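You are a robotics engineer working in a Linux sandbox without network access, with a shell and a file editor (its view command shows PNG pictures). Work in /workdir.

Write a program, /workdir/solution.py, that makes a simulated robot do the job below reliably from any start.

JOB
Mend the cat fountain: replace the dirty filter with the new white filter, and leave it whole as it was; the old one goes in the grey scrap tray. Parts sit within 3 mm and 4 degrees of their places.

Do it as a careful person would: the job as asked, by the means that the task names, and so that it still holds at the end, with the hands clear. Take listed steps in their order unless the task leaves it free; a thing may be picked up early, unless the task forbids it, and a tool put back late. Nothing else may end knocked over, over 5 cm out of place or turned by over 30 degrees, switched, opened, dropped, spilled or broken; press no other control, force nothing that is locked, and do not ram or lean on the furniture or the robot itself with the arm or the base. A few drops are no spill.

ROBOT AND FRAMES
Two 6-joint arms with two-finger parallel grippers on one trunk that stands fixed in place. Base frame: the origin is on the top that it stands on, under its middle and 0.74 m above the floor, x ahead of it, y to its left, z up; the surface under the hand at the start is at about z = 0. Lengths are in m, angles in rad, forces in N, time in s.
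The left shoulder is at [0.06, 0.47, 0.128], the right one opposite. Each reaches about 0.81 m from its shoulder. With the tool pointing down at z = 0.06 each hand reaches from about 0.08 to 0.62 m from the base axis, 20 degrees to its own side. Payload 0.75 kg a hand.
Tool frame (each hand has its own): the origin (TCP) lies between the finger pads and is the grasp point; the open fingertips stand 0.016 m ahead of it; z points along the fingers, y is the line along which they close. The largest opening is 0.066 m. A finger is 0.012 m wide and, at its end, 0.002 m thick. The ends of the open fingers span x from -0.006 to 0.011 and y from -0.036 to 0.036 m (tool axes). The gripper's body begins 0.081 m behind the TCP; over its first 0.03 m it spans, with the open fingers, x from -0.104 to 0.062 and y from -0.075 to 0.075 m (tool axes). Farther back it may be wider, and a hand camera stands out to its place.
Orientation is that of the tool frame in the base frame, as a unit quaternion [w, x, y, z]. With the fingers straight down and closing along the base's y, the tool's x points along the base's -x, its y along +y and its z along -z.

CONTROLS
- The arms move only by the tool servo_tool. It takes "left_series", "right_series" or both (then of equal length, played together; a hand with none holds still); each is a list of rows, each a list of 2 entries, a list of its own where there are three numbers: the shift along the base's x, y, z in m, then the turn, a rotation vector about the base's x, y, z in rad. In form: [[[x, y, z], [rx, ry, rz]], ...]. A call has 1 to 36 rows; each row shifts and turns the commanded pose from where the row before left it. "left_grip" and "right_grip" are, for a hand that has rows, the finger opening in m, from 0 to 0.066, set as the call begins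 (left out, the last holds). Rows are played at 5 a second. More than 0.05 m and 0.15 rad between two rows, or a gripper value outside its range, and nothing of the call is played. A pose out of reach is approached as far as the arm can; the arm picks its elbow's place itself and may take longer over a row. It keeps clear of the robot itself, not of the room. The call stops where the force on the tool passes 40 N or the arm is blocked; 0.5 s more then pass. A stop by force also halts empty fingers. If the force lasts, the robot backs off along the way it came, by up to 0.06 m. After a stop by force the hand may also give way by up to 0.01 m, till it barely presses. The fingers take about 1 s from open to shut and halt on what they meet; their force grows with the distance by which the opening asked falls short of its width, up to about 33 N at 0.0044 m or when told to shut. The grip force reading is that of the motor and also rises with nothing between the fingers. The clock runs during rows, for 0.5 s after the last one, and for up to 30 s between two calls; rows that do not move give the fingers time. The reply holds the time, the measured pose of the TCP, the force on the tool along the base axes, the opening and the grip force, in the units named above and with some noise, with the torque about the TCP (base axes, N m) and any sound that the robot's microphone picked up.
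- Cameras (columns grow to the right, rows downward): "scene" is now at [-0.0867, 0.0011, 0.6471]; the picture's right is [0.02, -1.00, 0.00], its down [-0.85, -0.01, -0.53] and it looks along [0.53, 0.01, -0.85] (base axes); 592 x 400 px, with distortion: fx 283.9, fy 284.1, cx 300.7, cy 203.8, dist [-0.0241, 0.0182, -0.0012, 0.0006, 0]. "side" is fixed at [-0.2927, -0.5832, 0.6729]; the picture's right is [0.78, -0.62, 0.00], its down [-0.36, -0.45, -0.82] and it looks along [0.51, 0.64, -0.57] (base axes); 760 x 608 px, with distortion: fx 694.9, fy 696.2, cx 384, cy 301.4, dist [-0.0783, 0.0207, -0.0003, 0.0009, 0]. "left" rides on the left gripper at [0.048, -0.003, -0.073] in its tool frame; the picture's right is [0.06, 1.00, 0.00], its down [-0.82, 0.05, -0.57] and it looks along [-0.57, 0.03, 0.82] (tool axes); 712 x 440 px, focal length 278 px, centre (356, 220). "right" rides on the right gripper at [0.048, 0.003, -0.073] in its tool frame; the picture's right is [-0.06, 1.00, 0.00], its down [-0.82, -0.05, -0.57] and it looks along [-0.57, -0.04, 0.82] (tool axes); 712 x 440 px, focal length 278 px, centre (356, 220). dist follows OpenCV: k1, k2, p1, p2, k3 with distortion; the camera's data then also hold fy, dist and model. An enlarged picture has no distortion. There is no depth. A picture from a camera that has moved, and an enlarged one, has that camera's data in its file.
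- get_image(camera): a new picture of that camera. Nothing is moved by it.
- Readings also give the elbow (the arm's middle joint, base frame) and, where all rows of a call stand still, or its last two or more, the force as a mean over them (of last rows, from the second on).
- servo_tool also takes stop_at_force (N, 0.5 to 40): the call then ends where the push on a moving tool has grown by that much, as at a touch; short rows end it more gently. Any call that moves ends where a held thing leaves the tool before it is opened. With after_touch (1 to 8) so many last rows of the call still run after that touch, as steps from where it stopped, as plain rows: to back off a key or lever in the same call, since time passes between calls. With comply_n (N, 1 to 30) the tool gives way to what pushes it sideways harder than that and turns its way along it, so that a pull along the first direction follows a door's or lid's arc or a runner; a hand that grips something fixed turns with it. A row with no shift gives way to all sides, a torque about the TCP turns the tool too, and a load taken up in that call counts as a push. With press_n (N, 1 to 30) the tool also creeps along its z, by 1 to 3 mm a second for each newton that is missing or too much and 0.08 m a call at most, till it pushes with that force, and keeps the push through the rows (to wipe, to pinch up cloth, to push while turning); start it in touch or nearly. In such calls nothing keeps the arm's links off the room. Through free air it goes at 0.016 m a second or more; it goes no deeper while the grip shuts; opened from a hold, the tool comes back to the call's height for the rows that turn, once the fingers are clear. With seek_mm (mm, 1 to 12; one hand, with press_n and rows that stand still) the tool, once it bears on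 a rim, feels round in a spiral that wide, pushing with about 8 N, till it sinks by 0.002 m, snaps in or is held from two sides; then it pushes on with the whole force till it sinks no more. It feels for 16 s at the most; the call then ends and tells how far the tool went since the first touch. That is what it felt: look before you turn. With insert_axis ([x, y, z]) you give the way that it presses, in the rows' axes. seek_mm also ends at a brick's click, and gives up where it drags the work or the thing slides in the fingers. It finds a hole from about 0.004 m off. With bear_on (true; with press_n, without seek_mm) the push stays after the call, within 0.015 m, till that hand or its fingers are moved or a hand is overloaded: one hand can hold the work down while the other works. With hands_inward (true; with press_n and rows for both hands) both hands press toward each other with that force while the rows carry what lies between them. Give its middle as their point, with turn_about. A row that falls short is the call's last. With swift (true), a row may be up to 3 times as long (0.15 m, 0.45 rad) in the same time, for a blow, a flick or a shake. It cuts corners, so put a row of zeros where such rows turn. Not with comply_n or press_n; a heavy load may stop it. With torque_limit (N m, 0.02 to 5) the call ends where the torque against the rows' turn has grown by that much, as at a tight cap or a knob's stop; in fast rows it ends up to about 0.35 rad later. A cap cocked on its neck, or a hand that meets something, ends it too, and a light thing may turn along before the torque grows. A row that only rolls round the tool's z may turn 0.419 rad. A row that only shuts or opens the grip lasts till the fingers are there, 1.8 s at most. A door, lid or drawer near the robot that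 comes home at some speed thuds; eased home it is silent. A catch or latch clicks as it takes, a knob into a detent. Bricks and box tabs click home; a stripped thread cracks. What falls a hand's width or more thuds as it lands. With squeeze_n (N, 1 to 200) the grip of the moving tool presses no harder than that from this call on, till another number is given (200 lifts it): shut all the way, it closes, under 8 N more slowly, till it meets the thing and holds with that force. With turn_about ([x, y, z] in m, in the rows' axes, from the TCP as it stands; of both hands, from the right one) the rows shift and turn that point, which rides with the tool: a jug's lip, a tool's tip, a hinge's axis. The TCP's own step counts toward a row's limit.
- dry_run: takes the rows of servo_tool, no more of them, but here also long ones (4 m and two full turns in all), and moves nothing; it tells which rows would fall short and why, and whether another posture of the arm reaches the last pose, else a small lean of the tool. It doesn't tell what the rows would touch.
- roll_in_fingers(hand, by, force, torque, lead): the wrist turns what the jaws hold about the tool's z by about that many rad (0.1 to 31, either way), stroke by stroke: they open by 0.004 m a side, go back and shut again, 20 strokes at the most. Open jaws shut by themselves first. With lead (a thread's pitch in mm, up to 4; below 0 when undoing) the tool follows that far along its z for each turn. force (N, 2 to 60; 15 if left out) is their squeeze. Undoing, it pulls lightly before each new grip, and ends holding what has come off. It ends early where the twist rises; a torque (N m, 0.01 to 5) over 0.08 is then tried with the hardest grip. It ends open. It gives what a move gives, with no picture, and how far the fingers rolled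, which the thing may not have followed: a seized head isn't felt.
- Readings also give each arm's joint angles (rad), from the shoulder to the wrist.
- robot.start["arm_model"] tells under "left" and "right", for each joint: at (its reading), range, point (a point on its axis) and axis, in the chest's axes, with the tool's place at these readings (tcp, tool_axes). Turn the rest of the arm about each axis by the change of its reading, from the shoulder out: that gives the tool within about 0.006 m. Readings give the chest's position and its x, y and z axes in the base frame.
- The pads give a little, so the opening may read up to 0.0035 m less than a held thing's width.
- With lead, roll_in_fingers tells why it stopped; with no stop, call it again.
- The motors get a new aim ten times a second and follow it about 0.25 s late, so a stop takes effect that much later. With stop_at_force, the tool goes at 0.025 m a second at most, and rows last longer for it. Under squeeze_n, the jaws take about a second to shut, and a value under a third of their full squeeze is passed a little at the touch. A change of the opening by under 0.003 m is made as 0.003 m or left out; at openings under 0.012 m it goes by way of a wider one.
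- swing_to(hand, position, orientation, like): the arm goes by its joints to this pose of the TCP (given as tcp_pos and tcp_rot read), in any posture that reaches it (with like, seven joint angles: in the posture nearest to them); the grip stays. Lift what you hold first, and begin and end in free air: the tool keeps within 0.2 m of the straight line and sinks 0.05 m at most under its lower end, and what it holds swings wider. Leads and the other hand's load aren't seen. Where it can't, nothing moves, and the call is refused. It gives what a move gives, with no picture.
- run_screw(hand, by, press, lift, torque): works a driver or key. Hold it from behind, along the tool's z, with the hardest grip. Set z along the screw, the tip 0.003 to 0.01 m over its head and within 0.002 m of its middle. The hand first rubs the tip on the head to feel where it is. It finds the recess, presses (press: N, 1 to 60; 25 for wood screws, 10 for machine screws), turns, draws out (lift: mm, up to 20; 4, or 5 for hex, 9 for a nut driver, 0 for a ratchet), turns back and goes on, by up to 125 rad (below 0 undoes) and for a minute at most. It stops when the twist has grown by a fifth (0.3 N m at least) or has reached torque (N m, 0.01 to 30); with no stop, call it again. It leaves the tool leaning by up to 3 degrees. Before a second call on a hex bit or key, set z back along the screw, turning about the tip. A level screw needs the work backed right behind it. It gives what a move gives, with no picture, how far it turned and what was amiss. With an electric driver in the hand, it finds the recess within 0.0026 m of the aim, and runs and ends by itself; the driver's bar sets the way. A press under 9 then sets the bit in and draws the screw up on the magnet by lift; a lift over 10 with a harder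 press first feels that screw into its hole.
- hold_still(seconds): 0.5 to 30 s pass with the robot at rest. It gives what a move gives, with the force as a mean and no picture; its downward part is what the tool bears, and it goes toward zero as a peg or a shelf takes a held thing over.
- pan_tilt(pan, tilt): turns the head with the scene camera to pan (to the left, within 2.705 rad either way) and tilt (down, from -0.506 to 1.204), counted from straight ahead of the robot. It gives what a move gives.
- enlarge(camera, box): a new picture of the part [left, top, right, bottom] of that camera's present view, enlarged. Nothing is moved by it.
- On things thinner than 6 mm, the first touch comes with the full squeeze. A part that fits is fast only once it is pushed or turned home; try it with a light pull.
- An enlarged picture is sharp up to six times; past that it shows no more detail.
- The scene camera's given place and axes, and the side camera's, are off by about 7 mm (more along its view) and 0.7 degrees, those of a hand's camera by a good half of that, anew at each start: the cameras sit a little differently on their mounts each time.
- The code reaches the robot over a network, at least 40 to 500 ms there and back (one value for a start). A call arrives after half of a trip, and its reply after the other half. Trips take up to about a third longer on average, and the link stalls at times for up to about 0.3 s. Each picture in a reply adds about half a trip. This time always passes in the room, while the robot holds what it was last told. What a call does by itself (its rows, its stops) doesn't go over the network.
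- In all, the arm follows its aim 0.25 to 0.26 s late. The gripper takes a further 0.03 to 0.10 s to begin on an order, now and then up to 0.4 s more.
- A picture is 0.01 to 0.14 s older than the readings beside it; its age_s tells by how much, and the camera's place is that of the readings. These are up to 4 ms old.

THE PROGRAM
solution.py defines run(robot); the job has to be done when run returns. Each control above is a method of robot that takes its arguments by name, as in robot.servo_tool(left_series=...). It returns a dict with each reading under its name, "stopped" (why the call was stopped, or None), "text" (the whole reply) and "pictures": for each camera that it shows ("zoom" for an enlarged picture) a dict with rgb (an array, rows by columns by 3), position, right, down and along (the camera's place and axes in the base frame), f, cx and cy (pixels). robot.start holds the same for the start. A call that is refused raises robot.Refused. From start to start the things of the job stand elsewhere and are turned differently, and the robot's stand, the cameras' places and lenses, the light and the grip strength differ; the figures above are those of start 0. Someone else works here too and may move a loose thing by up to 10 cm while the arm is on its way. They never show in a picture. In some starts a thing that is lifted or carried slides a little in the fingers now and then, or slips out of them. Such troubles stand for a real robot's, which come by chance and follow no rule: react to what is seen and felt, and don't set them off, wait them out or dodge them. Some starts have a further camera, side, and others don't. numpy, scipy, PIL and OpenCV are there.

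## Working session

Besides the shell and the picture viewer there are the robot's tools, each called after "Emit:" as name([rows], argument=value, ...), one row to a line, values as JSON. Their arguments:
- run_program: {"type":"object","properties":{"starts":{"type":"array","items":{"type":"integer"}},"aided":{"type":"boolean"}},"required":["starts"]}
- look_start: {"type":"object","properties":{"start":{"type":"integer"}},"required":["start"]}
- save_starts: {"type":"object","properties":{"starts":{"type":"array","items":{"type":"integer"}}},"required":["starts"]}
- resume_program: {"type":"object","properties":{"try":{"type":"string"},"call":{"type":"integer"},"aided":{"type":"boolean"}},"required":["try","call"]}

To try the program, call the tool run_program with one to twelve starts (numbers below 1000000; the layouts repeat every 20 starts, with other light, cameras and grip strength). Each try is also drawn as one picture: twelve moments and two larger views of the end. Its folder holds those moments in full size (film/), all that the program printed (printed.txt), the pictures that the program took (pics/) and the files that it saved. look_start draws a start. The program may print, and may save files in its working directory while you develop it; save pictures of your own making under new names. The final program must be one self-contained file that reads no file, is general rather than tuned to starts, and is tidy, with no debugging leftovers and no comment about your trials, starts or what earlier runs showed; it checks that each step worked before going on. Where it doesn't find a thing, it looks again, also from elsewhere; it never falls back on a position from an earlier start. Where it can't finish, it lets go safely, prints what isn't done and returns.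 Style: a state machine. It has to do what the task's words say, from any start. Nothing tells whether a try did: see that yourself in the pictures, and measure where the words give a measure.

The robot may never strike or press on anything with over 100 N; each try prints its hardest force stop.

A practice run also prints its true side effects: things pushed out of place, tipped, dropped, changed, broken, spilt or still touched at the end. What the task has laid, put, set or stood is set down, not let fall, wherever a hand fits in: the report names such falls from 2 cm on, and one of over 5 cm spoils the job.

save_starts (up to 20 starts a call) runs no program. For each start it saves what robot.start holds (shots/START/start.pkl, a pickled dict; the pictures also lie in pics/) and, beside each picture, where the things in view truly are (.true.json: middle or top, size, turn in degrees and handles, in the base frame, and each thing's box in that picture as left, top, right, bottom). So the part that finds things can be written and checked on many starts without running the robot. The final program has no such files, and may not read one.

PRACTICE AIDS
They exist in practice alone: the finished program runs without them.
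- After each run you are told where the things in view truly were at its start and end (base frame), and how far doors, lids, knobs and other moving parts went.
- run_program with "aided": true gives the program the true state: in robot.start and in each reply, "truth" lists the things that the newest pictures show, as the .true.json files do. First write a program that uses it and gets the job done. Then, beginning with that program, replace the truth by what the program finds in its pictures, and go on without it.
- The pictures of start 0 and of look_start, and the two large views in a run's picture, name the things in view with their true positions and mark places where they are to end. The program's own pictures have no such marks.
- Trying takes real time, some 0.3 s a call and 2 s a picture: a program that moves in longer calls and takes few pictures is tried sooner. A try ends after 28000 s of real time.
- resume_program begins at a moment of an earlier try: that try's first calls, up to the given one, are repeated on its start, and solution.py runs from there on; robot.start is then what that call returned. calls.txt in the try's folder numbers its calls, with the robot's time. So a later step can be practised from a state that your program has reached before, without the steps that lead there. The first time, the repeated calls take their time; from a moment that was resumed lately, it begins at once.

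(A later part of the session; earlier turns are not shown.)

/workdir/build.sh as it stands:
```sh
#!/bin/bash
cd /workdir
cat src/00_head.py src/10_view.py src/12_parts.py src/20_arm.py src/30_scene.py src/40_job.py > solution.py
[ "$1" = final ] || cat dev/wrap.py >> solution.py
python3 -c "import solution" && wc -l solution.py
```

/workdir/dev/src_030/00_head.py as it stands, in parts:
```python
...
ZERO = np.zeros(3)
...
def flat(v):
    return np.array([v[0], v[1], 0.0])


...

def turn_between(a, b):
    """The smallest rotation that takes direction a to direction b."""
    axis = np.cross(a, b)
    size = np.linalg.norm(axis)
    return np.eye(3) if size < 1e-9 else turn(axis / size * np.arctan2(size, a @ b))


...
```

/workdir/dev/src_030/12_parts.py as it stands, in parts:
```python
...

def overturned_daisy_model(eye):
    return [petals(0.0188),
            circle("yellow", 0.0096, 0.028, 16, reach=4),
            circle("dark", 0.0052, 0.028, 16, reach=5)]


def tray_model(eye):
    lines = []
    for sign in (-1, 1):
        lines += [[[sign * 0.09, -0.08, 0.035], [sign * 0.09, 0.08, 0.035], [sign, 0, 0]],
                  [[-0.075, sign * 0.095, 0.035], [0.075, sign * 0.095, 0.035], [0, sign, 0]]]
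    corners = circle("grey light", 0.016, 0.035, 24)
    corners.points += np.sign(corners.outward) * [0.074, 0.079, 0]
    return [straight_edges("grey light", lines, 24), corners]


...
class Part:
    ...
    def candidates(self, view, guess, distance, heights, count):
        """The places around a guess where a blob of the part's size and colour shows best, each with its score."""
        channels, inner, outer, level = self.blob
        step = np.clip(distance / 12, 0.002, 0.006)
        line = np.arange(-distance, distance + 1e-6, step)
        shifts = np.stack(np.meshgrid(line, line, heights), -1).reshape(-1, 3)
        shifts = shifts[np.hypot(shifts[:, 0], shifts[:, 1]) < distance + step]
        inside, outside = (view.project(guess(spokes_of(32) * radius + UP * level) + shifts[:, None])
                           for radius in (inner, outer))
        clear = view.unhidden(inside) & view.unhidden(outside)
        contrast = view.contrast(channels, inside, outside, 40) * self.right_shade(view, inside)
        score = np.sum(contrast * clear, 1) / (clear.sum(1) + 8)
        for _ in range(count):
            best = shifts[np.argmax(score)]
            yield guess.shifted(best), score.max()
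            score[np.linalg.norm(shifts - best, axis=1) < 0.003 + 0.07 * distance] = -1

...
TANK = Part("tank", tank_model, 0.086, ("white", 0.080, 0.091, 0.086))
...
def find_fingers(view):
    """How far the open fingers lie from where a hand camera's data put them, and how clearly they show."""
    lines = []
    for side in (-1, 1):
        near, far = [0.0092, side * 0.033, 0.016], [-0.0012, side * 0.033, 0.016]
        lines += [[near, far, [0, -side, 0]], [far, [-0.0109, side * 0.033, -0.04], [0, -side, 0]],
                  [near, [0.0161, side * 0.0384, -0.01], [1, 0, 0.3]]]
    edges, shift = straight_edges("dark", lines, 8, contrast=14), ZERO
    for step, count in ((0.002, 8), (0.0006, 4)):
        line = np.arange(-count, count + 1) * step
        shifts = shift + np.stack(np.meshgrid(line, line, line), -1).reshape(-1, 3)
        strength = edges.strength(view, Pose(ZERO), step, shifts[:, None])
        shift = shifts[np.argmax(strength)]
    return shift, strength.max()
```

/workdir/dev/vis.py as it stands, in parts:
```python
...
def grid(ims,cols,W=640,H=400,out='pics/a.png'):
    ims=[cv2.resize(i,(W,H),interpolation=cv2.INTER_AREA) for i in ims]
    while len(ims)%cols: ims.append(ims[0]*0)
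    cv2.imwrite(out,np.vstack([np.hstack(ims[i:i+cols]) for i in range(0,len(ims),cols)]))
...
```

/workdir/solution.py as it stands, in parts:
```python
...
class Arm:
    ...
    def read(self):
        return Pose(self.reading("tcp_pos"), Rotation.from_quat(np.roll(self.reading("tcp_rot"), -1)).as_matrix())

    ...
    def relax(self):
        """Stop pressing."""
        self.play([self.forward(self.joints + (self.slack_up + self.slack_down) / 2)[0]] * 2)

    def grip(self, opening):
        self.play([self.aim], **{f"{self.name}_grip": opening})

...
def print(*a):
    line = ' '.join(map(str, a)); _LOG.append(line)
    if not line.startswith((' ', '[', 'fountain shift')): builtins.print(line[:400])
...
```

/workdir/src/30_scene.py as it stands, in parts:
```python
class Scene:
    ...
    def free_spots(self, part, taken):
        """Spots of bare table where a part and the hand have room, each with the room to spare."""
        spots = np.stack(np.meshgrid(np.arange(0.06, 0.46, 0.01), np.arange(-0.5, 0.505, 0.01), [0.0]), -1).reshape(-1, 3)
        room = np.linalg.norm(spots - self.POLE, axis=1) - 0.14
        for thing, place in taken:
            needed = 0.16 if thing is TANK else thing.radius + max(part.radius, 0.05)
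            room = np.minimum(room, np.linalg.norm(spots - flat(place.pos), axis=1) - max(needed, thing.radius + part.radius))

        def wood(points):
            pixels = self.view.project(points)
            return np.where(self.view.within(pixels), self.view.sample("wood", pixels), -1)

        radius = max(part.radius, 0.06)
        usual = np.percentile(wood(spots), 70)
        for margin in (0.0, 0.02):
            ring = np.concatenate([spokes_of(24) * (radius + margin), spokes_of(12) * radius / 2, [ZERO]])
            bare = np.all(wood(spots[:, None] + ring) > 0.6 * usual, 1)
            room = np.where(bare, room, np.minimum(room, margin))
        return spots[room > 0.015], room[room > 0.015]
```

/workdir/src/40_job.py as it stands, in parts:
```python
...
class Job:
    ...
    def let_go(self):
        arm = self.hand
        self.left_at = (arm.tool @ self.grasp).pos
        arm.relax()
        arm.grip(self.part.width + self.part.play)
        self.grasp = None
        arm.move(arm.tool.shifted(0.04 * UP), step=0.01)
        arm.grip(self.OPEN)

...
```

```bash
cd /workdir; sed -n 331,800p src/40_job.py
```

```text
            self.hand, self.lean = hands[0]
            return State.SIGHT
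        hands = plain(self.hands_for(place.pos))
        if not hands:
            arm, lean, self.swerve = self.awkward_grip(place, self.arms)
            hands = [(arm, lean)]
        self.errand = State.PARK
        self.goal, self.hand, self.lean = self.parking(hands)
        return State.HOLD if part is DAISY and part in self.stack else State.TAKE

    def hold(self):
        """The hand rolls over, so that its bracket keeps below the other hand, and stands astride the dish's boss."""
        arm = self.helper
        heading = arm.heading_to(self.places[TANK].pos) - 0.38 * arm.side
        rot, ahead = tool_axes(heading, np.radians(50), np.pi), turn(UP * heading)[:, 0]

        def astride(dish):
            return Pose(dish.pos + self.DISH_FLOOR * UP - 0.018 * ahead - 0.016 * rot[:, 2], rot)

        target = astride(self.home_in(arm, DISH, lambda dish: astride(dish).shifted(0.055 * UP)))
        arm.way_back = [target.shifted(0.035 * UP - 0.09 * ahead), target.shifted(0.02 * UP)]
        arm.sink_to(target, [0.045])
        reached = arm.feel_down(target, np.r_[0.037, 0.029, 0.021, 0.014, np.arange(0.009, -0.015, -0.003)])
        if reached is None or reached > 0.008:
            raise Setback("the other hand does not come down on the dish")
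        for _ in range(4):
            if arm.reading("force")[2] < 14:
                arm.push(-3 * UP)
        return State.TAKE

    def sight(self):
        arm = self.hand
        thing = TRAY if self.errand is State.SCRAP else self.landmark

        def hover_for(place):
            foot = place.pos + UP * (0.1 if thing is TRAY else self.STEM_HEIGHT + 0.005 - thing.seat)
            return self.grip_pose(Pose(foot), arm.heading_to(foot), self.lean)

        place = self.home_in(arm, thing, hover_for)
        self.goal = place.shifted(UP * (self.TRAY_FLOOR if thing is TRAY else self.part.seat - thing.seat))
        self.goal_skew = arm.skew
        return State.TAKE

    def take(self):
        arm, part = self.hand, self.part
        thing = self.landmark if part in self.stack else part
        above = UP * (part.seat - thing.seat)

        def target_for(place):
            """A part that is to be fitted is gripped so that it arrives turned like the one that was on its seat."""
            heading = arm.heading_to(place.pos)
            if self.errand is State.FIT:
                arriving = place.yaw + arm.heading_to(self.goal.pos) - heading - self.swerve
                matching = self.swerve + wrap(arriving - self.yaws[part.seat], part.period)
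                self.swerve = matching if self.works_at(arm, self.lean, place.pos, matching) else self.swerve
            return self.grip_pose(place.shifted(above), heading + self.swerve, self.lean)

        rise, up = 0.065 if thing is TANK else 0.035, self.place_of(part).axis
        place = self.home_in(arm, thing, lambda place: target_for(place).shifted(up * rise))
        target = target_for(place)
        arm.grip(min(part.width + 0.022, self.OPEN))
        arm.sink_to(target, np.arange(rise - 0.01, 0.018, -0.01), up)
        if arm.feel_down(target, [0.016, 0.009, 0.004, 0.0], up) is not None:
            raise Setback(f"something is in the way over the {part.name}")
        self.grasp, self.astray = target.inverse() @ place.shifted(above), True
        arm.grip(0.0)
        if self.offered and self.holding:
            return State.ACCEPT
        pose = self.see_grasp()
        if part in self.stack:
            self.yaws.setdefault(part.seat, pose.yaw)
        return State.UNCLIP if part is DAISY and part in self.stack else State.LIFT

    def unclip(self):
        arm, start = self.hand, self.hand.tool
        self.link.heard = ""
        for _ in range(18):
            arm.push(3 * UP, upright=0.5)
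            if "pop" in self.link.heard or (arm.tool.pos[2] > start.pos[2] + 0.005 and arm.reading("force")[2] > -6):
                break
        else:
            raise Setback("the daisy does not come off")
        arm.move(start.shifted(0.035 * UP), step=0.008, free=False)
        self.see_grasp()
        self.stack.remove(DAISY)
        self.clicked = False
        self.helper.relax()
        self.rest(self.helper)
        return State.LIFT

    def lift(self):
        arm = self.hand
        arm.move(arm.tool.shifted(self.lift_from(arm.tool @ self.grasp)), step=0.012)
        self.see_grasp()
        if self.part in self.stack:
            self.stack.remove(self.part)
        self.places.pop(self.part, None)
        return self.errand

    def offer(self):
        """High over the table the hand tips up till the part's face looks at the other hand."""
        arm = self.hand
        heading, back = -arm.side * np.pi / 2, np.array([0.0, 0.07 * arm.side, 0.0])
        down = Pose(self.MEETING + back, tool_axes(heading, self.LEANS[0]))
        level = Pose(self.MEETING, tool_axes(heading, np.pi / 2 + self.lean))
        arm.travel(down, self.TRAVEL_HEIGHT, step=0.02)
        arm.way_back = [down]
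        arm.move(level, step=0.02)
        arm.way_back.append(level.shifted(back))
        place = self.part.turned_over(arm.tool @ self.grasp)
        self.offered = self.lean, self.grasp
        self.swap_hands()
        self.places[self.part] = place
        _, self.lean, self.swerve = self.awkward_grip(place, [self.hand])
        self.errand, self.goal = State.PARK, self.parking([(self.hand, self.lean)])[0]
        return State.TAKE

    def accept(self):
        self.offered = None
        self.helper.grip(self.OPEN)
        self.rest(self.helper)
        return State.PARK

    def park(self):
        self.carry_to_goal()
        self.set_down()
        return State.SURVEY

    def scrap(self):
        self.hand.skew = self.goal_skew
        self.carry_to_goal()
        if self.scene.has_moved(TRAY, self.places[TRAY]):
            raise Setback("the tray has moved")
        self.set_down()
        return State.SURVEY

    def fit(self):
        """Where the part catches on the stem, the hand tries a little to each side."""
        arm, part = self.hand, self.part
        arm.skew = self.goal_skew
        self.carry_to_goal()
        if self.scene.has_moved(self.landmark, self.place_of(self.landmark)):
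            raise Setback("the fountain has moved")
        self.link.heard = ""
        top = self.STEM_HEIGHT - part.seat + 0.005
        arm.sink_to(self.tool_for(self.goal.pos, self.yaws[part.seat]), [top + 0.016])
        for offset in np.r_[[ZERO], 0.002 * spokes_of(6)[[0, 3, 1, 4, 2, 5]]]:
            self.see_grasp()
            target = self.tool_for(self.goal.pos + offset, self.yaws[part.seat])
            arm.sink_to(target, top + np.array([0.009, 0.004, 0.0]))
            heights = np.arange(top - 0.003, -0.015, -0.003)
            past_shoulder = (heights < 0.108 - part.seat) & (heights > 0.008)
            reached = arm.feel_down(target, heights[~past_shoulder | (np.arange(len(heights)) % 2 == 0)])
            if reached is None:
                break
            if reached < 0.005 or "snap" in self.link.heard:
                self.stack.append(part)
                return State.PRESS if part is DAISY else State.RELEASE
            top = reached + 0.002
            arm.move(target.shifted(UP * (top + 0.009)), step=0.006, free=False)
        raise Setback(f"the {part.name} does not go down to its seat")

    def press(self):
        for _ in range(16):
            if "snap" in self.link.heard:
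                self.clicked = True
                return State.RELEASE
            self.hand.push(-2.5 * UP)
        raise Setback("the daisy does not click")

    def release(self):
        place = self.hand.tool @ self.grasp
        self.let_go()
        place = self.part.locate(self.hand.look(), place, 0.01)
        if place.share < 0.55 or np.linalg.norm(place.pos - self.goal.pos) > 0.005 or place.tilt > 0.06:
            raise Setback(f"the {self.part.name} does not sit right")
        self.astray = False
        return State.SURVEY

    def recover(self):
        """A part that is still in the fingers is parked. Then all is looked over anew."""
        self.withdraw_offer()
        if self.holding and self.part not in self.stack:
            self.hand.relax()
            self.rest(self.helper)
            self.errand, self.goal = State.PARK, self.parking([(self.hand, self.lean)])[0]
            return State.LIFT
        if self.grasp:
            self.let_go()
        return State.SURVEY if self.setbacks <= self.MOST_SETBACKS else State.GIVE_UP

    def trace(self):
        """Wherever the part has come to rest, it is the next to be taken; only scrap may stay overturned."""
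        if self.part in self.stack:
            self.stack.remove(self.part)
        self.places.pop(self.part, None)
        sought = self.part.right_way_up
        seat = self.places[TANK].pos + UP * sought.seat
        below = seat if np.linalg.norm(flat(self.left_at - seat)) < 0.03 else flat(self.left_at)
        self.part, place = self.search(sought, below)
        if not place:
            raise Setback(f"the {sought.name} is not to be seen")
        if self.part is sought and place.upright and np.linalg.norm(place.pos - seat) < 0.02:
            self.stack.append(self.part)
        elif place.upright and place.pos[2] < 0.015:
            self.places[self.part] = Pose(flat(place.pos), turn(UP * place.yaw))
        else:
            self.places[self.part] = place
        if self.part is OLD.other_side and self.scrapped:
            self.astray = False
            return State.SURVEY
        return State.PLAN

    def give_up(self):
        troubles = (Setback, self.link.robot.Refused)
        with suppress(*troubles):
            self.withdraw_offer()
        if self.holding:
            with suppress(*troubles):
                self.hand.relax()
                self.hand.feel_down(self.hand.tool, -np.arange(0.0, self.hand.tool.pos[2], 0.004))
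        with suppress(*troubles):
            if self.grasp:
                self.let_go()
        for arm in (self.hand, self.helper):
            with suppress(*troubles):
                self.rest(arm)
        left = [f"fit the {part.name}" for i, part in enumerate(self.WHOLE) if self.stack[:i + 1] != self.WHOLE[:i + 1]]
        left += ["press the daisy home"] * (not self.clicked)
        print("Not done: " + ", ".join(["scrap the dirty filter"] * (not self.scrapped) + left or ["the last check"]))
        return State.END


def run(robot):
    Job(robot).run()
```

```bash
cd /workdir; cp -r src dev/src_032; python3 - <<'EOF'
import re
p='src/40_job.py'; s=open(p).read()
s=s.replace("""        self.left_at = (arm.tool @ self.grasp).pos
        arm.relax()
        arm.grip(self.part.width""","""        self.left_at = (arm.tool @ self.grasp).pos
        if self.holding:
            arm.relax()
        arm.grip(self.part.width""")
open(p,'w').write(s)
EOF
./build.sh final
awk 'length>120{print FILENAME": "FNR": "length": "$0}' src/*.py | cut -c1-220
python3 - <<'EOF'
import ast,re,collections
s=open('/workdir/solution.py').read()
t=ast.parse(s)
names=set()
for n in ast.walk(t):
    if isinstance(n,(ast.FunctionDef,ast.ClassDef)): names.add(n.name)
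    if isinstance(n,ast.Name) and isinstance(n.ctx,ast.Store): names.add(n.id)
    if isinstance(n,ast.Attribute) and isinstance(n.ctx,ast.Store): names.add(n.attr)
    if isinstance(n,ast.arg): names.add(n.arg)
    if isinstance(n,ast.alias): names.add(n.asname or n.name)
loads=collections.Counter()
for n in ast.walk(t):
    if isinstance(n,ast.Name) and isinstance(n.ctx,ast.Load): loads[n.id]+=1
    if isinstance(n,ast.Attribute) and isinstance(n.ctx,ast.Load): loads[n.attr]+=1
print('never loaded:',sorted(x for x in names if not loads[x]))
# unused locals / args per function
for f in ast.walk(t):
    if isinstance(f,ast.FunctionDef):
        st={n.id for n in ast.walk(f) if isinstance(n,ast.Name) and isinstance(n.ctx,ast.Store)}|{a.arg for a in f.args.args}
        ld={n.id for n in ast.walk(f) if isinstance(n,ast.Name) and isinstance(n.ctx,ast.Load)}
        u=st-ld-{'_','self'}
        if u: print(f.name,u)
print(re.findall(r'\n{4,}',s))
for c in "teal white yellow grey slate wood pale light dark robot".split(): print(c, len(re.findall(r'"[a-z ]*\b%s\b[a-z ]*"'%c,s)),end='; ')
EOF
python3 -m pycodestyle --version; python3 -m pyflakes --version
```

```text
1405 solution.py
src/20_arm.py: 198: 128:         straight = np.r_[force / (force @ np.linalg.solve(jac[:3] / self.STIFFNESS @ jac[:3].T, force)) * (force @ force), ZERO]
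src/30_scene.py: 107: 122:         spots = np.stack(np.meshgrid(np.arange(0.06, 0.46, 0.01), np.arange(-0.5, 0.505, 0.01), [0.0]), -1).reshape(-1, 3)
src/30_scene.py: 111: 126:             room = np.minimum(room, np.linalg.norm(spots - flat(place.pos), axis=1) - max(needed, thing.radius + part.radius))
src/40_job.py: 197: 122:         """Look for a lost part from the head, then from each hand, then with the head turned: gives its side and pose."""
src/40_job.py: 313: 122:         """The part goes straight to its end if it is due there and one plain grip serves both ends; else it is parked."""
never loaded: ['_', '__call__', '__init__', '__matmul__', 'accept', 'choose', 'give_up', 'hold', 'lift', 'offer', 'park', 'plan', 'press', 'recover', 'release', 'scrap', 'sight', 'survey', 'take', 'trace', 'unclip']
overturned_daisy_model {'eye'}
tray_model {'eye'}
['\n\n\n\n']
teal 8; white 9; yellow 5; grey 3; slate 2; wood 3; pale 2; light 9; dark 11; robot 2; 
python3.13: No module named pycodestyle
python3.13: No module named pyflakes
```

```bash
cd /workdir; python3 - <<'EOF'
def sub(p,a,b):
    s=open(p).read(); assert s.count(a)==1,(p,a); open(p,'w').write(s.replace(a,b))
sub('src/20_arm.py',"""        straight = np.r_[force / (force @ np.linalg.solve(jac[:3] / self.STIFFNESS @ jac[:3].T, force)) * (force @ force), ZERO]
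""","""        softness = jac[:3] / self.STIFFNESS @ jac[:3].T
        straight = np.r_[force * (force @ force) / (force @ np.linalg.solve(softness, force)), ZERO]
""")
sub('src/30_scene.py',"""        spots = np.stack(np.meshgrid(np.arange(0.06, 0.46, 0.01), np.arange(-0.5, 0.505, 0.01), [0.0]), -1).reshape(-1, 3)
""","""        spots = grid(np.arange(0.06, 0.46, 0.01), np.arange(-0.5, 0.505, 0.01), [0.0])
""")
sub('src/30_scene.py',"""            needed = 0.16 if thing is TANK else thing.radius + max(part.radius, 0.05)
            room = np.minimum(room, np.linalg.norm(spots - flat(place.pos), axis=1) - max(needed, thing.radius + part.radius))
""","""            needed = max(0.16 if thing is TANK else thing.radius + 0.05, thing.radius + part.radius)
            room = np.minimum(room, np.linalg.norm(spots - flat(place.pos), axis=1) - needed)
""")
sub('src/12_parts.py',"np.stack(np.meshgrid(line, line, heights), -1).reshape(-1, 3)","grid(line, line, heights)")
sub('src/12_parts.py',"np.stack(np.meshgrid(line, line, line), -1).reshape(-1, 3)","grid(line, line, line)")
sub('src/00_head.py',"""def turn_between(a, b):""","""def grid(xs, ys, zs):
    return np.stack(np.meshgrid(xs, ys, zs), -1).reshape(-1, 3)


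def turn_between(a, b):""")
sub('src/40_job.py','"""Look for a lost part from the head, then from each hand, then with the head turned: gives its side and pose."""','"""Look for a lost part from the head, from each hand, and with the head turned: gives its side and pose."""')
sub('src/40_job.py','"""The part goes straight to its end if it is due there and one plain grip serves both ends; else it is parked."""','"""A part goes straight to its end if it is due there and one grip serves both ends; else it is parked."""')
sub('src/12_parts.py','def overturned_daisy_model(eye):','def overturned_daisy_model(_eye):')
sub('src/12_parts.py','def tray_model(eye):','def tray_model(_eye):')
EOF
./build.sh final; grep -n -B3 -A3 -Pzo '.*\n\n\n\n.*\n' solution.py | head -c 300; echo; tail -c 120 src/00_head.py | cat -A | tail -4; head -4 src/10_view.py | cat -A; for f in src/*.py; do echo $f; head -3 $f | cat -A | cut -c1-60; tail -2 $f | cat -A | cut -c1-60; done; awk 'length>120' solution.py | wc -l
```

```text
1410 solution.py
1:    return turn(UP * heading) @ turn([0, -lean, 0]) @ np.diag([-1.0, 1.0, -1.0]) @ turn(UP * roll)



class Pose:

bout themselves."""$
    return turn(UP * heading) @ turn([0, -lean, 0]) @ np.diag([-1.0, 1.0, -1.0]) @ turn(UP * roll)$
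$
$
$
class Pose:$
    """A place with axes. For a part: the middle of its foot, with z up its axis."""$
src/00_head.py
"""Mend the cat fountain: swap the dirty filter for the whit
from contextlib import suppress$
from copy import copy$
    return turn(UP * heading) @ turn([0, -lean, 0]) @ np.dia
$
src/10_view.py
$
$
class Pose:$
    pose.in_view = sum(f[3] for f in found)$
    return pose$
src/12_parts.py
$
$
def dish_model(eye):$
        shift = shifts[np.argmax(strength)]$
    return shift, strength.max()$
src/20_arm.py
$
$
class Setback(Exception):$
        self.skew = self.read.rot.T @ righting @ tool.rot$
        return Pose(tool.pos + righting @ (pose.pos - tool.p
src/30_scene.py
$
$
class Scene:$
            room = np.where(bare, room, np.minimum(room, mar
        return spots[room > 0.015], room[room > 0.015]$
src/40_job.py
$
$
class State(Enum):$
def run(robot):$
    Job(robot).run()$
0
```

```bash
cd /workdir; python3 - <<'EOF'
p='src/00_head.py'; s=open(p).read().rstrip('\n')+'\n'; open(p,'w').write(s)
EOF
./build.sh final; grep -c -Pzo '\n\n\n\n' solution.py; grep -n "open(\|pickle\|truth\|import os" solution.py | head; cp solution.py dev/final_032.py
```

```text
1409 solution.py
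0
```

Emit:
run_program(starts=[200,201,202,203,204,205,206,207,208,209,210,211])

```text
start 200: the program ran to its end; ended at 695 s after 375 calls; force stops 0; side effects: none; picture: runs/032_start200/film.png
truly, at the start (base frame, m): fountain tank middle [0.243, 0.066, 0.064], turned -91.0 degrees; white filter middle [0.285, 0.265, 0.016], turned -62.0 degrees; teal dish middle [0.243, 0.066, 0.098], turned -91.0 degrees; daisy spout middle [0.243, 0.066, 0.131], turned -91.0 degrees; scrap top [0.286, -0.25, 0.004], turned -90.0 degrees; leaflet middle [0.536, 0.062, 0.133], turned -91.0 degrees; grey scrap tray middle [0.286, -0.25, 0.018], turned -90.0 degrees
truly, at the end (base frame, m): fountain tank middle [0.241, 0.063, 0.064], turned -90.0 degrees; white filter middle [0.241, 0.062, 0.069], turned -89.0 degrees; teal dish middle [0.242, 0.063, 0.098], turned -104.0 degrees; daisy spout middle [0.241, 0.063, 0.131], turned -89.0 degrees; dirty filter middle [0.282, -0.247, 0.02], turned -113.0 degrees; scrap top [0.286, -0.25, 0.004], turned -90.0 degrees; grey scrap tray middle [0.286, -0.25, 0.018], turned -90.0 degrees
The fountain is whole with the white filter in it, and the dirty one is in the scrap tray.

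start 201: the program ran to its end; ended at 567 s after 367 calls; force stops 0; side effects: none; picture: runs/032_start201/film.png
truly, at the start (base frame, m): fountain tank middle [0.264, 0.022, 0.064], turned -86.0 degrees; white filter middle [0.267, 0.262, 0.016], turned -94.0 degrees; teal dish middle [0.264, 0.022, 0.098], turned -86.0 degrees; daisy spout middle [0.264, 0.022, 0.131], turned -86.0 degrees; scrap top [0.321, -0.286, 0.004], turned -90.0 degrees; leaflet middle [0.557, 0.041, 0.133], turned -86.0 degrees; grey scrap tray middle [0.321, -0.286, 0.018], turned -90.0 degrees
truly, at the end (base frame, m): fountain tank middle [0.264, 0.022, 0.064], turned -87.0 degrees; white filter middle [0.264, 0.022, 0.069], turned -88.0 degrees; teal dish middle [0.264, 0.022, 0.098], turned -87.0 degrees; daisy spout middle [0.264, 0.022, 0.131], turned -87.0 degrees; dirty filter middle [0.321, -0.279, 0.02], turned -118.0 degrees; scrap top [0.321, -0.286, 0.004], turned -90.0 degrees; grey scrap tray middle [0.321, -0.286, 0.018], turned -90.0 degrees
The fountain is whole with the white filter in it, and the dirty one is in the scrap tray.

start 202: the program ran to its end; ended at 576 s after 365 calls; force stops 0; side effects: none; picture: runs/032_start202/film.png
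truly, at the start (base frame, m): fountain tank middle [0.286, 0.013, 0.064], turned -100.0 degrees; white filter middle [0.286, 0.26, 0.016], turned -125.0 degrees; teal dish middle [0.286, 0.013, 0.098], turned -100.0 degrees; daisy spout middle [0.286, 0.013, 0.131], turned -100.0 degrees; scrap top [0.321, -0.286, 0.004], turned -90.0 degrees; grey scrap tray middle [0.321, -0.286, 0.018], turned -90.0 degrees; leaflet middle [0.575, -0.04, 0.133], turned -100.0 degrees
truly, at the end (base frame, m): fountain tank middle [0.286, 0.013, 0.064], turned -100.0 degrees; white filter middle [0.286, 0.013, 0.069], turned -159.0 degrees; teal dish middle [0.286, 0.014, 0.098], turned -133.0 degrees; daisy spout middle [0.286, 0.013, 0.131], turned -101.0 degrees; dirty filter middle [0.322, -0.285, 0.02], turned -128.0 degrees; scrap top [0.321, -0.286, 0.004], turned -90.0 degrees; grey scrap tray middle [0.321, -0.286, 0.018], turned -90.0 degrees
The fountain is whole with the white filter in it, and the dirty one is in the scrap tray.

start 203: the program ran to its end; ended at 544 s after 369 calls; force stops 0; side effects: none; picture: runs/032_start203/film.png
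truly, at the start (base frame, m): fountain tank middle [0.187, 0.108, 0.064], turned -99.0 degrees; white filter middle [0.288, 0.334, 0.016], turned -92.0 degrees; teal dish middle [0.187, 0.108, 0.098], turned -99.0 degrees; daisy spout middle [0.187, 0.108, 0.131], turned -99.0 degrees; scrap top [0.25, -0.215, 0.004], turned -90.0 degrees; leaflet middle [0.477, 0.06, 0.133], turned -99.0 degrees; grey scrap tray middle [0.25, -0.215, 0.018], turned -90.0 degrees
truly, at the end (base frame, m): fountain tank middle [0.188, 0.107, 0.064], turned -100.0 degrees; white filter middle [0.188, 0.106, 0.069], turned -163.0 degrees; teal dish middle [0.188, 0.106, 0.098], turned -100.0 degrees; daisy spout middle [0.188, 0.107, 0.131], turned -99.0 degrees; dirty filter middle [0.249, -0.212, 0.02], turned -121.0 degrees; scrap top [0.251, -0.215, 0.004], turned -90.0 degrees; grey scrap tray middle [0.251, -0.215, 0.018], turned -90.0 degrees
The fountain is whole with the white filter in it, and the dirty one is in the scrap tray.

start 204: the program ran to its end; ended at 712 s after 393 calls; force stops 0; side effects: none; picture: runs/032_start204/film.png
truly, at the start (base frame, m): fountain tank middle [0.23, -0.004, 0.064], turned -98.0 degrees; white filter middle [0.323, 0.201, 0.016], turned -98.0 degrees; teal dish middle [0.23, -0.004, 0.098], turned -98.0 degrees; daisy spout middle [0.23, -0.004, 0.131], turned -98.0 degrees; scrap top [0.25, -0.286, 0.004], turned -90.0 degrees; grey scrap tray middle [0.25, -0.286, 0.018], turned -90.0 degrees; leaflet middle [0.521, -0.043, 0.133], turned -98.0 degrees
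truly, at the end (base frame, m): fountain tank middle [0.23, -0.005, 0.064], turned -98.0 degrees; white filter middle [0.23, -0.005, 0.069], turned -94.0 degrees; teal dish middle [0.231, -0.005, 0.098], turned -97.0 degrees; daisy spout middle [0.23, -0.005, 0.131], turned -98.0 degrees; dirty filter middle [0.251, -0.287, 0.02], turned -123.0 degrees; scrap top [0.251, -0.286, 0.004], turned -90.0 degrees; grey scrap tray middle [0.251, -0.286, 0.018], turned -90.0 degrees
The fountain is whole with the white filter in it, and the dirty one is in the scrap tray.

start 205: the program ran to its end; ended at 547 s after 371 calls; force stops 0; side effects: none; picture: runs/032_start205/film.png
truly, at the start (base frame, m): fountain tank middle [0.312, -0.001, 0.064], turned -92.0 degrees; white filter middle [0.283, 0.241, 0.016], turned -94.0 degrees; teal dish middle [0.312, -0.001, 0.098], turned -92.0 degrees; daisy spout middle [0.312, -0.001, 0.131], turned -92.0 degrees; scrap top [0.321, -0.286, 0.004], turned -90.0 degrees; grey scrap tray middle [0.321, -0.286, 0.018], turned -90.0 degrees; leaflet middle [0.605, -0.014, 0.133], turned -92.0 degrees
truly, at the end (base frame, m): fountain tank middle [0.312, 0.001, 0.064], turned -91.0 degrees; white filter middle [0.311, 0.0, 0.069], turned -96.0 degrees; teal dish middle [0.312, 0.0, 0.098], turned -96.0 degrees; daisy spout middle [0.312, 0.001, 0.131], turned -93.0 degrees; dirty filter middle [0.321, -0.284, 0.02], turned -121.0 degrees; scrap top [0.321, -0.286, 0.004], turned -90.0 degrees; grey scrap tray middle [0.321, -0.286, 0.018], turned -90.0 degrees
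The fountain is whole with the white filter in it, and the dirty one is in the scrap tray.

start 206: the program ran to its end; ended at 734 s after 380 calls; force stops 0; side effects: none; picture: runs/032_start206/film.png
truly, at the start (base frame, m): fountain tank middle [0.257, 0.085, 0.064], turned -89.0 degrees; white filter middle [0.33, 0.322, 0.016], turned -82.0 degrees; teal dish middle [0.257, 0.085, 0.098], turned -89.0 degrees; daisy spout middle [0.257, 0.085, 0.131], turned -89.0 degrees; scrap top [0.321, -0.215, 0.004], turned -90.0 degrees; grey scrap tray middle [0.321, -0.215, 0.018], turned -90.0 degrees; leaflet middle [0.55, 0.092, 0.133], turned -89.0 degrees
truly, at the end (base frame, m): fountain tank middle [0.257, 0.083, 0.064], turned -90.0 degrees; white filter middle [0.257, 0.082, 0.069], turned -91.0 degrees; teal dish middle [0.257, 0.083, 0.098], turned -89.0 degrees; daisy spout middle [0.257, 0.083, 0.131], turned -90.0 degrees; dirty filter middle [0.323, -0.214, 0.02], turned -113.0 degrees; scrap top [0.321, -0.215, 0.004], turned -90.0 degrees; grey scrap tray middle [0.321, -0.215, 0.018], turned -90.0 degrees
The fountain is whole with the white filter in it, and the dirty one is in the scrap tray.

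start 207: the program ran to its end; ended at 620 s after 365 calls; force stops 0; side effects: none; picture: runs/032_start207/film.png
truly, at the start (base frame, m): fountain tank middle [0.22, 0.06, 0.064], turned -81.0 degrees; white filter middle [0.15, 0.297, 0.016], turned -76.0 degrees; teal dish middle [0.22, 0.06, 0.098], turned -81.0 degrees; daisy spout middle [0.22, 0.06, 0.131], turned -81.0 degrees; scrap top [0.25, -0.215, 0.004], turned -90.0 degrees; leaflet middle [0.51, 0.107, 0.133], turned -81.0 degrees; grey scrap tray middle [0.25, -0.215, 0.018], turned -90.0 degrees
truly, at the end (base frame, m): fountain tank middle [0.221, 0.062, 0.064], turned -79.0 degrees; white filter middle [0.222, 0.061, 0.069], turned -76.0 degrees; teal dish middle [0.222, 0.061, 0.098], turned -82.0 degrees; daisy spout middle [0.221, 0.062, 0.131], turned -81.0 degrees; dirty filter middle [0.251, -0.213, 0.02], turned -101.0 degrees; scrap top [0.251, -0.215, 0.004], turned -90.0 degrees; grey scrap tray middle [0.251, -0.215, 0.018], turned -90.0 degrees; leaflet middle [0.51, 0.107, 0.133], turned -81.0 degrees
The fountain is whole with the white filter in it, and the dirty one is in the scrap tray.

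start 208: the program ran to its end; ended at 557 s after 386 calls; force stops 0; side effects: none; picture: runs/032_start208/film.png
truly, at the start (base frame, m): fountain tank middle [0.216, -0.113, 0.064], turned -85.0 degrees; white filter middle [0.142, 0.1, 0.016], turned -112.0 degrees; teal dish middle [0.216, -0.113, 0.098], turned -85.0 degrees; daisy spout middle [0.216, -0.113, 0.131], turned -85.0 degrees; scrap top [0.286, -0.392, 0.004], turned -90.0 degrees; grey scrap tray middle [0.286, -0.392, 0.018], turned -90.0 degrees; leaflet middle [0.508, -0.087, 0.133], turned -85.0 degrees
truly, at the end (base frame, m): fountain tank middle [0.216, -0.113, 0.064], turned -85.0 degrees; white filter middle [0.216, -0.112, 0.069], turned -93.0 degrees; teal dish middle [0.217, -0.113, 0.098], turned -90.0 degrees; daisy spout middle [0.216, -0.113, 0.131], turned -87.0 degrees; dirty filter middle [0.287, -0.394, 0.02], turned -139.0 degrees; scrap top [0.286, -0.392, 0.004], turned -90.0 degrees; grey scrap tray middle [0.286, -0.392, 0.018], turned -90.0 degrees
The fountain is whole with the white filter in it, and the dirty one is in the scrap tray.

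start 209: the program ran to its end; ended at 689 s after 416 calls; force stops 0; side effects: none; picture: runs/032_start209/film.png
truly, at the start (base frame, m): fountain tank middle [0.226, 0.179, 0.064], turned -91.0 degrees; white filter middle [0.276, 0.326, 0.016], turned -90.0 degrees; teal dish middle [0.226, 0.179, 0.098], turned -91.0 degrees; daisy spout middle [0.226, 0.179, 0.131], turned -91.0 degrees; scrap top [0.286, -0.179, 0.004], turned -90.0 degrees; leaflet middle [0.52, 0.175, 0.133], turned -91.0 degrees; grey scrap tray middle [0.286, -0.179, 0.018], turned -90.0 degrees
truly, at the end (base frame, m): fountain tank middle [0.226, 0.18, 0.064], turned -91.0 degrees; white filter middle [0.227, 0.179, 0.069], turned -90.0 degrees; teal dish middle [0.227, 0.179, 0.098], turned -90.0 degrees; daisy spout middle [0.226, 0.18, 0.131], turned -91.0 degrees; dirty filter middle [0.286, -0.176, 0.02], turned -100.0 degrees; scrap top [0.286, -0.179, 0.004], turned -90.0 degrees; grey scrap tray middle [0.286, -0.179, 0.018], turned -90.0 degrees; leaflet middle [0.52, 0.175, 0.133], turned -91.0 degrees
The fountain is whole with the white filter in it, and the dirty one is in the scrap tray.

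start 210: the program ran to its end; ended at 663 s after 369 calls; force stops 0; side effects: none; picture: runs/032_start210/film.png
truly, at the start (base frame, m): fountain tank middle [0.242, -0.02, 0.064], turned -76.0 degrees; white filter middle [0.311, 0.219, 0.016], turned -90.0 degrees; teal dish middle [0.242, -0.02, 0.098], turned -76.0 degrees; daisy spout middle [0.242, -0.02, 0.131], turned -76.0 degrees; scrap top [0.321, -0.286, 0.004], turned -90.0 degrees; leaflet middle [0.527, 0.049, 0.133], turned -76.0 degrees; grey scrap tray middle [0.321, -0.286, 0.018], turned -90.0 degrees
truly, at the end (base frame, m): fountain tank middle [0.241, -0.019, 0.064], turned -75.0 degrees; white filter middle [0.241, -0.02, 0.069], turned -144.0 degrees; teal dish middle [0.242, -0.019, 0.098], turned -75.0 degrees; daisy spout middle [0.241, -0.019, 0.131], turned -77.0 degrees; dirty filter middle [0.32, -0.284, 0.02], turned -108.0 degrees; scrap top [0.321, -0.286, 0.004], turned -90.0 degrees; grey scrap tray middle [0.321, -0.286, 0.018], turned -90.0 degrees
The fountain is whole with the white filter in it, and the dirty one is in the scrap tray.

start 211: the program ran to its end; ended at 543 s after 372 calls; force stops 0; side effects: none; picture: runs/032_start211/film.png
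truly, at the start (base frame, m): fountain tank middle [0.231, -0.06, 0.064], turned -81.0 degrees; white filter middle [0.255, 0.217, 0.016], turned -79.0 degrees; teal dish middle [0.231, -0.06, 0.098], turned -81.0 degrees; daisy spout middle [0.231, -0.06, 0.131], turned -81.0 degrees; scrap top [0.286, -0.321, 0.004], turned -90.0 degrees; grey scrap tray middle [0.286, -0.321, 0.018], turned -90.0 degrees; leaflet middle [0.521, -0.015, 0.133], turned -81.0 degrees
truly, at the end (base frame, m): fountain tank middle [0.231, -0.06, 0.064], turned -81.0 degrees; white filter middle [0.231, -0.06, 0.069], turned -84.0 degrees; teal dish middle [0.231, -0.06, 0.098], turned -82.0 degrees; daisy spout middle [0.231, -0.06, 0.131], turned -81.0 degrees; dirty filter middle [0.287, -0.32, 0.02], turned -119.0 degrees; scrap top [0.286, -0.321, 0.004], turned -90.0 degrees; grey scrap tray middle [0.286, -0.321, 0.018], turned -90.0 degrees
The fountain is whole with the white filter in it, and the dirty one is in the scrap tray.
```

```bash
cd /workdir; cat dev/wrap.py | head -120; ls runs/031_start32/ | head -20; ls runs | tail -30
```

```text
# ---------------- development wrapper ----------------
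import pickle, time, traceback
np.set_printoptions(precision=4, suppress=True, linewidth=220)
TN = {'dish': 'teal dish', 'tank': 'fountain tank', 'daisy': 'daisy spout', 'dirty filter': 'dirty filter', 'white filter': 'white filter', 'scrap tray': 'grey scrap tray'}
G = dict(link=None, calls=0, pics=0, fits=[], truth={})
import builtins
_LOG = []
def print(*a):
    line = ' '.join(map(str, a)); _LOG.append(line)
    if not line.startswith((' ', '[', 'fountain shift')): builtins.print(line[:400])
def mm(v): return '(' + ' '.join(f'{x*1e3:.1f}' for x in v) + ')'
def tpos(part):
    t = G['truth'].get(TN[part.name])
    return None if t is None else np.array([*t['centre'][:2], t['centre'][2] - t['size'][2] / 2])
def tdesc(*parts):
    out = []
    for p in parts:
        t = G['truth'].get(TN[p.name])
        if t: out.append(f"{p.name[:5]} {mm(tpos(p))} y{t['yaw']:.0f} t{t['tilt']}")
    return ' | '.join(out)
_call = Link.call
def call(self, control, **a):
    r = _call(self, control, **a); G['calls'] += 1; G['pics'] += bool(r.get('pictures'))
    for t in r.get('truth') or []:
        if 'centre' in t: G['truth'][t['name']] = t
    if r.get('heard'): print(f"    #{G['calls']} heard", r['heard'])
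    if r.get('stopped'): print(f"    #{G['calls']} STOPPED", r['stopped'])
    return r
Link.call = call
_pic = Link.picture
_init = View.__init__
def vinit(self, picture, camera=None):
    _init(self, picture, camera); self.picture = picture
View.__init__ = vinit
_loc = Part.locate
def locate(self, view, guess, distance, **k):
    t0 = time.process_time(); p = _loc(self, view, guess, distance, **k); t = tpos(self)
    cam = 'scene' if view.camera.pos[2] > 0.55 else 'hand'
    print(f"    #{G['calls']} fit{len(G['fits'])} {cam} {self.name[:5]} d{distance} sh {p.share:.2f} n {p.support} at {mm(p.pos)} yaw {np.degrees(p.yaw):.0f} tilt {np.degrees(p.tilt):.1f} vsguess {mm(p.pos-guess.pos)}" + (f" err {mm(p.pos-t)}" if t is not None else '') + f" {time.process_time()-t0:.1f}s")
    pic = dict(view.picture); pic['rgb'] = cv2.imencode('.png', np.clip(pic['rgb'], 0, 255).round().astype(np.uint8))[1]
    G['fits'].append(dict(part=self.name, pic=pic, cam=(view.camera.pos, view.camera.rot), guess=(guess.pos, guess.rot), distance=distance, k=k, pose=(p.pos, p.rot), share=p.share, support=p.support, truth=dict(G['truth']), call=G['calls']))
    return p
Part.locate = locate
_asl = Part.locate_aslant
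def aslant(self, view, middle, distance):
    t0 = time.process_time(); p = _asl(self, view, middle, distance)
    print(f"    #{G['calls']} fit{len(G['fits'])} ASLANT {self.name[:5]} mid {mm(middle)} sh {p.share:.2f} n {p.support} at {mm(p.pos)} axis {p.axis} tilt {np.degrees(p.tilt):.1f} {tdesc(self)} {time.process_time()-t0:.1f}s")
    pic = dict(view.picture); pic['rgb'] = cv2.imencode('.png', np.clip(pic['rgb'], 0, 255).round().astype(np.uint8))[1]
    G['fits'].append(dict(part=self.name, pic=pic, cam=(view.camera.pos, view.camera.rot), guess=(middle, np.eye(3)), distance=distance, k={}, pose=(p.pos, p.rot), share=p.share, support=p.support, truth=dict(G['truth']), call=G['calls'], aslant=True))
    return p
Part.locate_aslant = aslant
_feel = Arm.feel_down
def feel(self, target, heights, up=UP):
    r = _feel(self, target, heights, up)
    print(f"    #{G['calls']} feel {self.name} reached {r if r is None else round(r*1e3,1)} off {mm(self.tool.pos-target.pos)} F {self.reading('force')} {tdesc(G['job'].part, TANK)}")
    return r
Arm.feel_down = feel
_sink = Arm.sink_to
def sink(self, target, heights, up=UP):
    _sink(self, target, heights, up)
    print(f"    #{G['calls']} sunk {self.name} off {mm(self.tool.pos-target.pos-up*heights[-1])} ang {np.degrees(turn_vector(self.tool.rot@target.rot.T)).round(1)} {tdesc(G['job'].part, TANK)}")
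Arm.sink_to = sink
_move = Arm.move
def move(self, target, **k):
    _move(self, target, **k)
    if k.get('free') is False: print(f"        step #{G['calls']} z {target.pos[2]*1e3:.1f} off {mm(self.tool.pos-target.pos)} F {self.reading('force')} {tdesc(G['job'].part)}")
Arm.move = move
_push = Arm.push
def push(self, force, **k):
    r = _push(self, force, **k)
    print(f"      push {self.name} {mm(self.tool.pos)} F {self.reading('force')} {tdesc(DAISY, DISH, TANK)}")
    return r
Arm.push = push
_cal = Arm.calibrate
def cal(self):
    r = _cal(self); print('    calibrate', self.name, r, self.mount and mm(self.mount.pos - self.given_mount.pos)); return r
Arm.calibrate = cal
for _s in State:
    if hasattr(Job, _s.name.lower()):
        def _w(f, name):
            def g(self):
                G['job'] = self
                print(f"[{self.link.state['time_s']:.0f}s #{G['calls']}] {name} {self.part and self.part.name} {self.hand and self.hand.name} lean {round(np.degrees(self.lean))} swerve {round(np.degrees(self.swerve))} open {self.hand and self.hand.reading('opening')} {tdesc(self.part) if self.part else ''}")
                return f(self)
            return g
        setattr(Job, _s.name.lower(), _w(getattr(Job, _s.name.lower()), _s.name))
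_run = run
def run(robot):
    for t in robot.start.get('truth') or []:
        if 'centre' in t: G['truth'][t['name']] = t
    try: _run(robot)
    except Exception: print(traceback.format_exc())
    print(' calls', G['calls'], 'pics', G['pics'], 'cpu', time.process_time()); print(' ', tdesc(TANK, NEW, DISH, DAISY, OLD, TRAY)); open('log.txt', 'w').write('\n'.join(_LOG) + '\n')
    pickle.dump(G['fits'], open('fits.pkl', 'wb'))
_ff = Scene.find_fallen
def ff(self, part, below):
    r = _ff(self, part, below); t = G['truth'].get(TN[part.name])
    print(f"    #{G['calls']} SIGHTING {self.camera} {part.name} sh {r[0]:.2f} over {r[1].overturned} mid {mm(r[2](UP*0.015))} tilt {np.degrees(r[2].tilt):.0f} true {t and mm(t['centre'])} t{t and t['tilt']}")
    return r
Scene.find_fallen = ff
calls.txt
film
film.png
fits.pkl
log.txt
pics
printed.txt
solution.py
029_start16
029_start30
030_start128
030_start13
030_start16
030_start30
031_start104
031_start126
031_start128
031_start30
031_start32
031_start33
031_start34
031_start35
031_start36
031_start37
031_start38
031_start39
032_start200
032_start201
032_start202
032_start203
032_start204
032_start205
032_start206
032_start207
032_start208
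032_start209
032_start210
032_start211
```

```bash
cd /workdir; cat dev/replay.py | head -70; for d in runs/032_start2*; do echo $d $(cat $d/printed.txt | wc -l); done; head -c 3000 runs/031_start32/log.txt 2>/dev/null || find runs/031_start32 -name 'log*'
```

```text
exec(open('/workdir/dev/vis.py').read())
PARTS={p.name:p for p in (TANK,TRAY,OLD,NEW,DISH,DAISY)}
def fits(run): return pickle.load(open(f'/workdir/runs/{run}/fits.pkl','rb'))
def view_of(f):
    pic=dict(f['pic']); pic['rgb']=cv2.imdecode(pic['rgb'],1)
    return View(pic,Pose(*f['cam']))
def show(items,cols=2,out='pics/a.png',W=712,H=440):
    ims=[]
    for run,i in items:
        f=fits(run)[i]; v=view_of(f); ims.append(draw(v,Pose(*f['pose']),PARTS[f['part']].model))
    grid(ims,cols,W,H,out)
import glob
def dec(pic):
    pic=dict(pic); pic['rgb']=cv2.imdecode(pic['rgb'],1); return View(pic)
def drops():
    out=[]
    for r in sorted(glob.glob('/workdir/runs/022_*/drops.pkl')):
        for d in pickle.load(open(r,'rb')): d['run']=r.split('/')[-2]; out.append(d)
    return out
runs/032_start200 1
runs/032_start201 1
runs/032_start202 1
runs/032_start203 1
runs/032_start204 1
runs/032_start205 1
runs/032_start206 1
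runs/032_start207 1
runs/032_start208 1
runs/032_start209 1
runs/032_start210 1
runs/032_start211 1
[0s #0] SURVEY daisy left lean 15 swerve 0 open 0.066 daisy (220.0 151.0 117.0) y-93 t0
    calibrate left True (-3.4 2.8 4.8)
    calibrate right True (-5.4 -3.4 3.6)
    #8 fit0 scene dish d0.03 sh 0.89 n 272 at (220.9 161.9 78.3) yaw -3 tilt 0.7 vsguess (-1.1 3.9 -2.7) err (0.9 10.9 -2.7) 0.4s
    #9 fit1 scene scrap d0.03 sh 1.00 n 120 at (285.0 -168.1 -5.4) yaw -0 tilt 0.7 vsguess (9.0 -2.1 -5.4) err (-1.0 10.9 -5.9) 0.0s
    #10 fit2 scene white d0.03 sh 0.93 n 219 at (187.0 359.1 1.0) yaw 14 tilt 0.8 vsguess (-5.0 -2.9 1.0) err (-0.0 12.1 0.5) 0.7s
[7s #10] CHOOSE daisy left lean 15 swerve 0 open 0.066 daisy (220.0 151.0 117.0) y-93 t0
[7s #10] PLAN daisy left lean 15 swerve 0 open 0.066 daisy (220.0 151.0 117.0) y-93 t0
[7s #10] HOLD daisy left lean 6 swerve 0 open 0.066 daisy (220.0 151.0 117.0) y-93 t0
    #13 fit3 hand dish d0.07 sh 0.96 n 262 at (217.5 152.7 76.1) yaw -2 tilt 2.3 vsguess (-1.9 -8.5 -4.9) err (-2.5 1.7 -4.9) 0.0s
    #16 sunk right off (1.3 -0.3 -2.5) ang [-0.4 -0.4 -0.3] daisy (220.0 151.0 117.0) y-93 t0 | tank (220.0 151.0 0.5) y-93 t0
    #17 fit4 hand dish d0.015 sh 0.92 n 227 at (212.4 155.6 78.2) yaw -2 tilt 0.3 vsguess (-1.2 0.2 0.7) err (-7.6 4.6 -2.8) 0.4s
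    #18 sunk right off (1.9 -1.1 0.1) ang [-0.3 -0.5 -0.5] daisy (220.0 151.0 117.0) y-93 t0 | tank (220.0 151.0 0.5) y-93 t0
        step #19 z 136.3 off (1.2 -0.9 -0.5) F [0.1, 0.6, 1.4] daisy (220.0 151.0 117.0) y-93 t0
        step #20 z 128.3 off (1.0 -0.5 0.3) F [1.3, 1.2, 2.3] daisy (220.0 151.0 117.0) y-93 t0
        step #21 z 120.3 off (0.8 0.3 -0.3) F [0.7, 1.4, 2.4] daisy (220.0 151.0 117.0) y-93 t0
        step #22 z 113.3 off (1.3 0.4 -0.0) F [0.2, 0.9, 3.3] daisy (220.0 151.0 117.0) y-93 t0
        step #23 z 108.3 off (1.0 -0.6 0.1) F [0.7, 0.9, 3.1] daisy (220.0 151.0 117.0) y-93 t0
        step #24 z 105.3 off (0.8 -1.0 -0.5) F [0.9, 1.5, 2.0] daisy (220.0 151.0 117.0) y-93 t0
        step #25 z 102.3 off (1.3 0.0 0.3) F [1.1, -1.5, 6.2] daisy (220.0 151.0 117.0) y-93 t0
        step #26 z 99.3 off (1.7 0.1 3.3) F [1.2, 1.9, 5.2] daisy (220.0 151.0 117.0) y-93 t0
        step #27 z 96.3 off (2.6 0.7 6.2) F [0.6, 0.8, 6.8] daisy (220.0 151.0 117.0) y-93 t0
    #27 feel right reached 3.2 off (2.6 0.7 3.2) F [0.6, 0.8, 6.8] daisy (220.0 151.0 117.0) y-93 t0 | tank (220.0 151.0 0.5) y-93 t0
      push right (218.3 126.2 102.2) F [0.0, 0.1, 10.6] daisy (220.0 151.0 117.0) y-93 t0 | dish (220.0 151.0 81.0) y-93 t0 | tank (220.0 151.0 0.5) y-93 t0
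      push right (218.5 126.0 102.2) F [-0.7, -1.7, 13.3] daisy (220.0 151.0 117.0) y-93 t0 | dish (220.0 151.0 81.0) y-93 t0 | tank (220.0 151.0 0.5) y-93 t0
      push right (218.6 125.7 102.2) F [2.1, 3.2, 15.6] daisy (220.0 151.0 117.0) y-93 t0 | dish (220.0 151.0 81.0) y-93 t0 | tank (220.0 151.0 0.5) y-93 t0
[40s #30] TAKE daisy left lean 6 swerve 0 open 0.066 daisy (220.0 151.0 117.0) y-93 t0
    #32 fit5 hand dish d0.07 sh 0.82 n 240 at (206.7 144.3 82.6) yaw 2 tilt 4.2 vsguess (-12.7 -16.9 1.6) 
```

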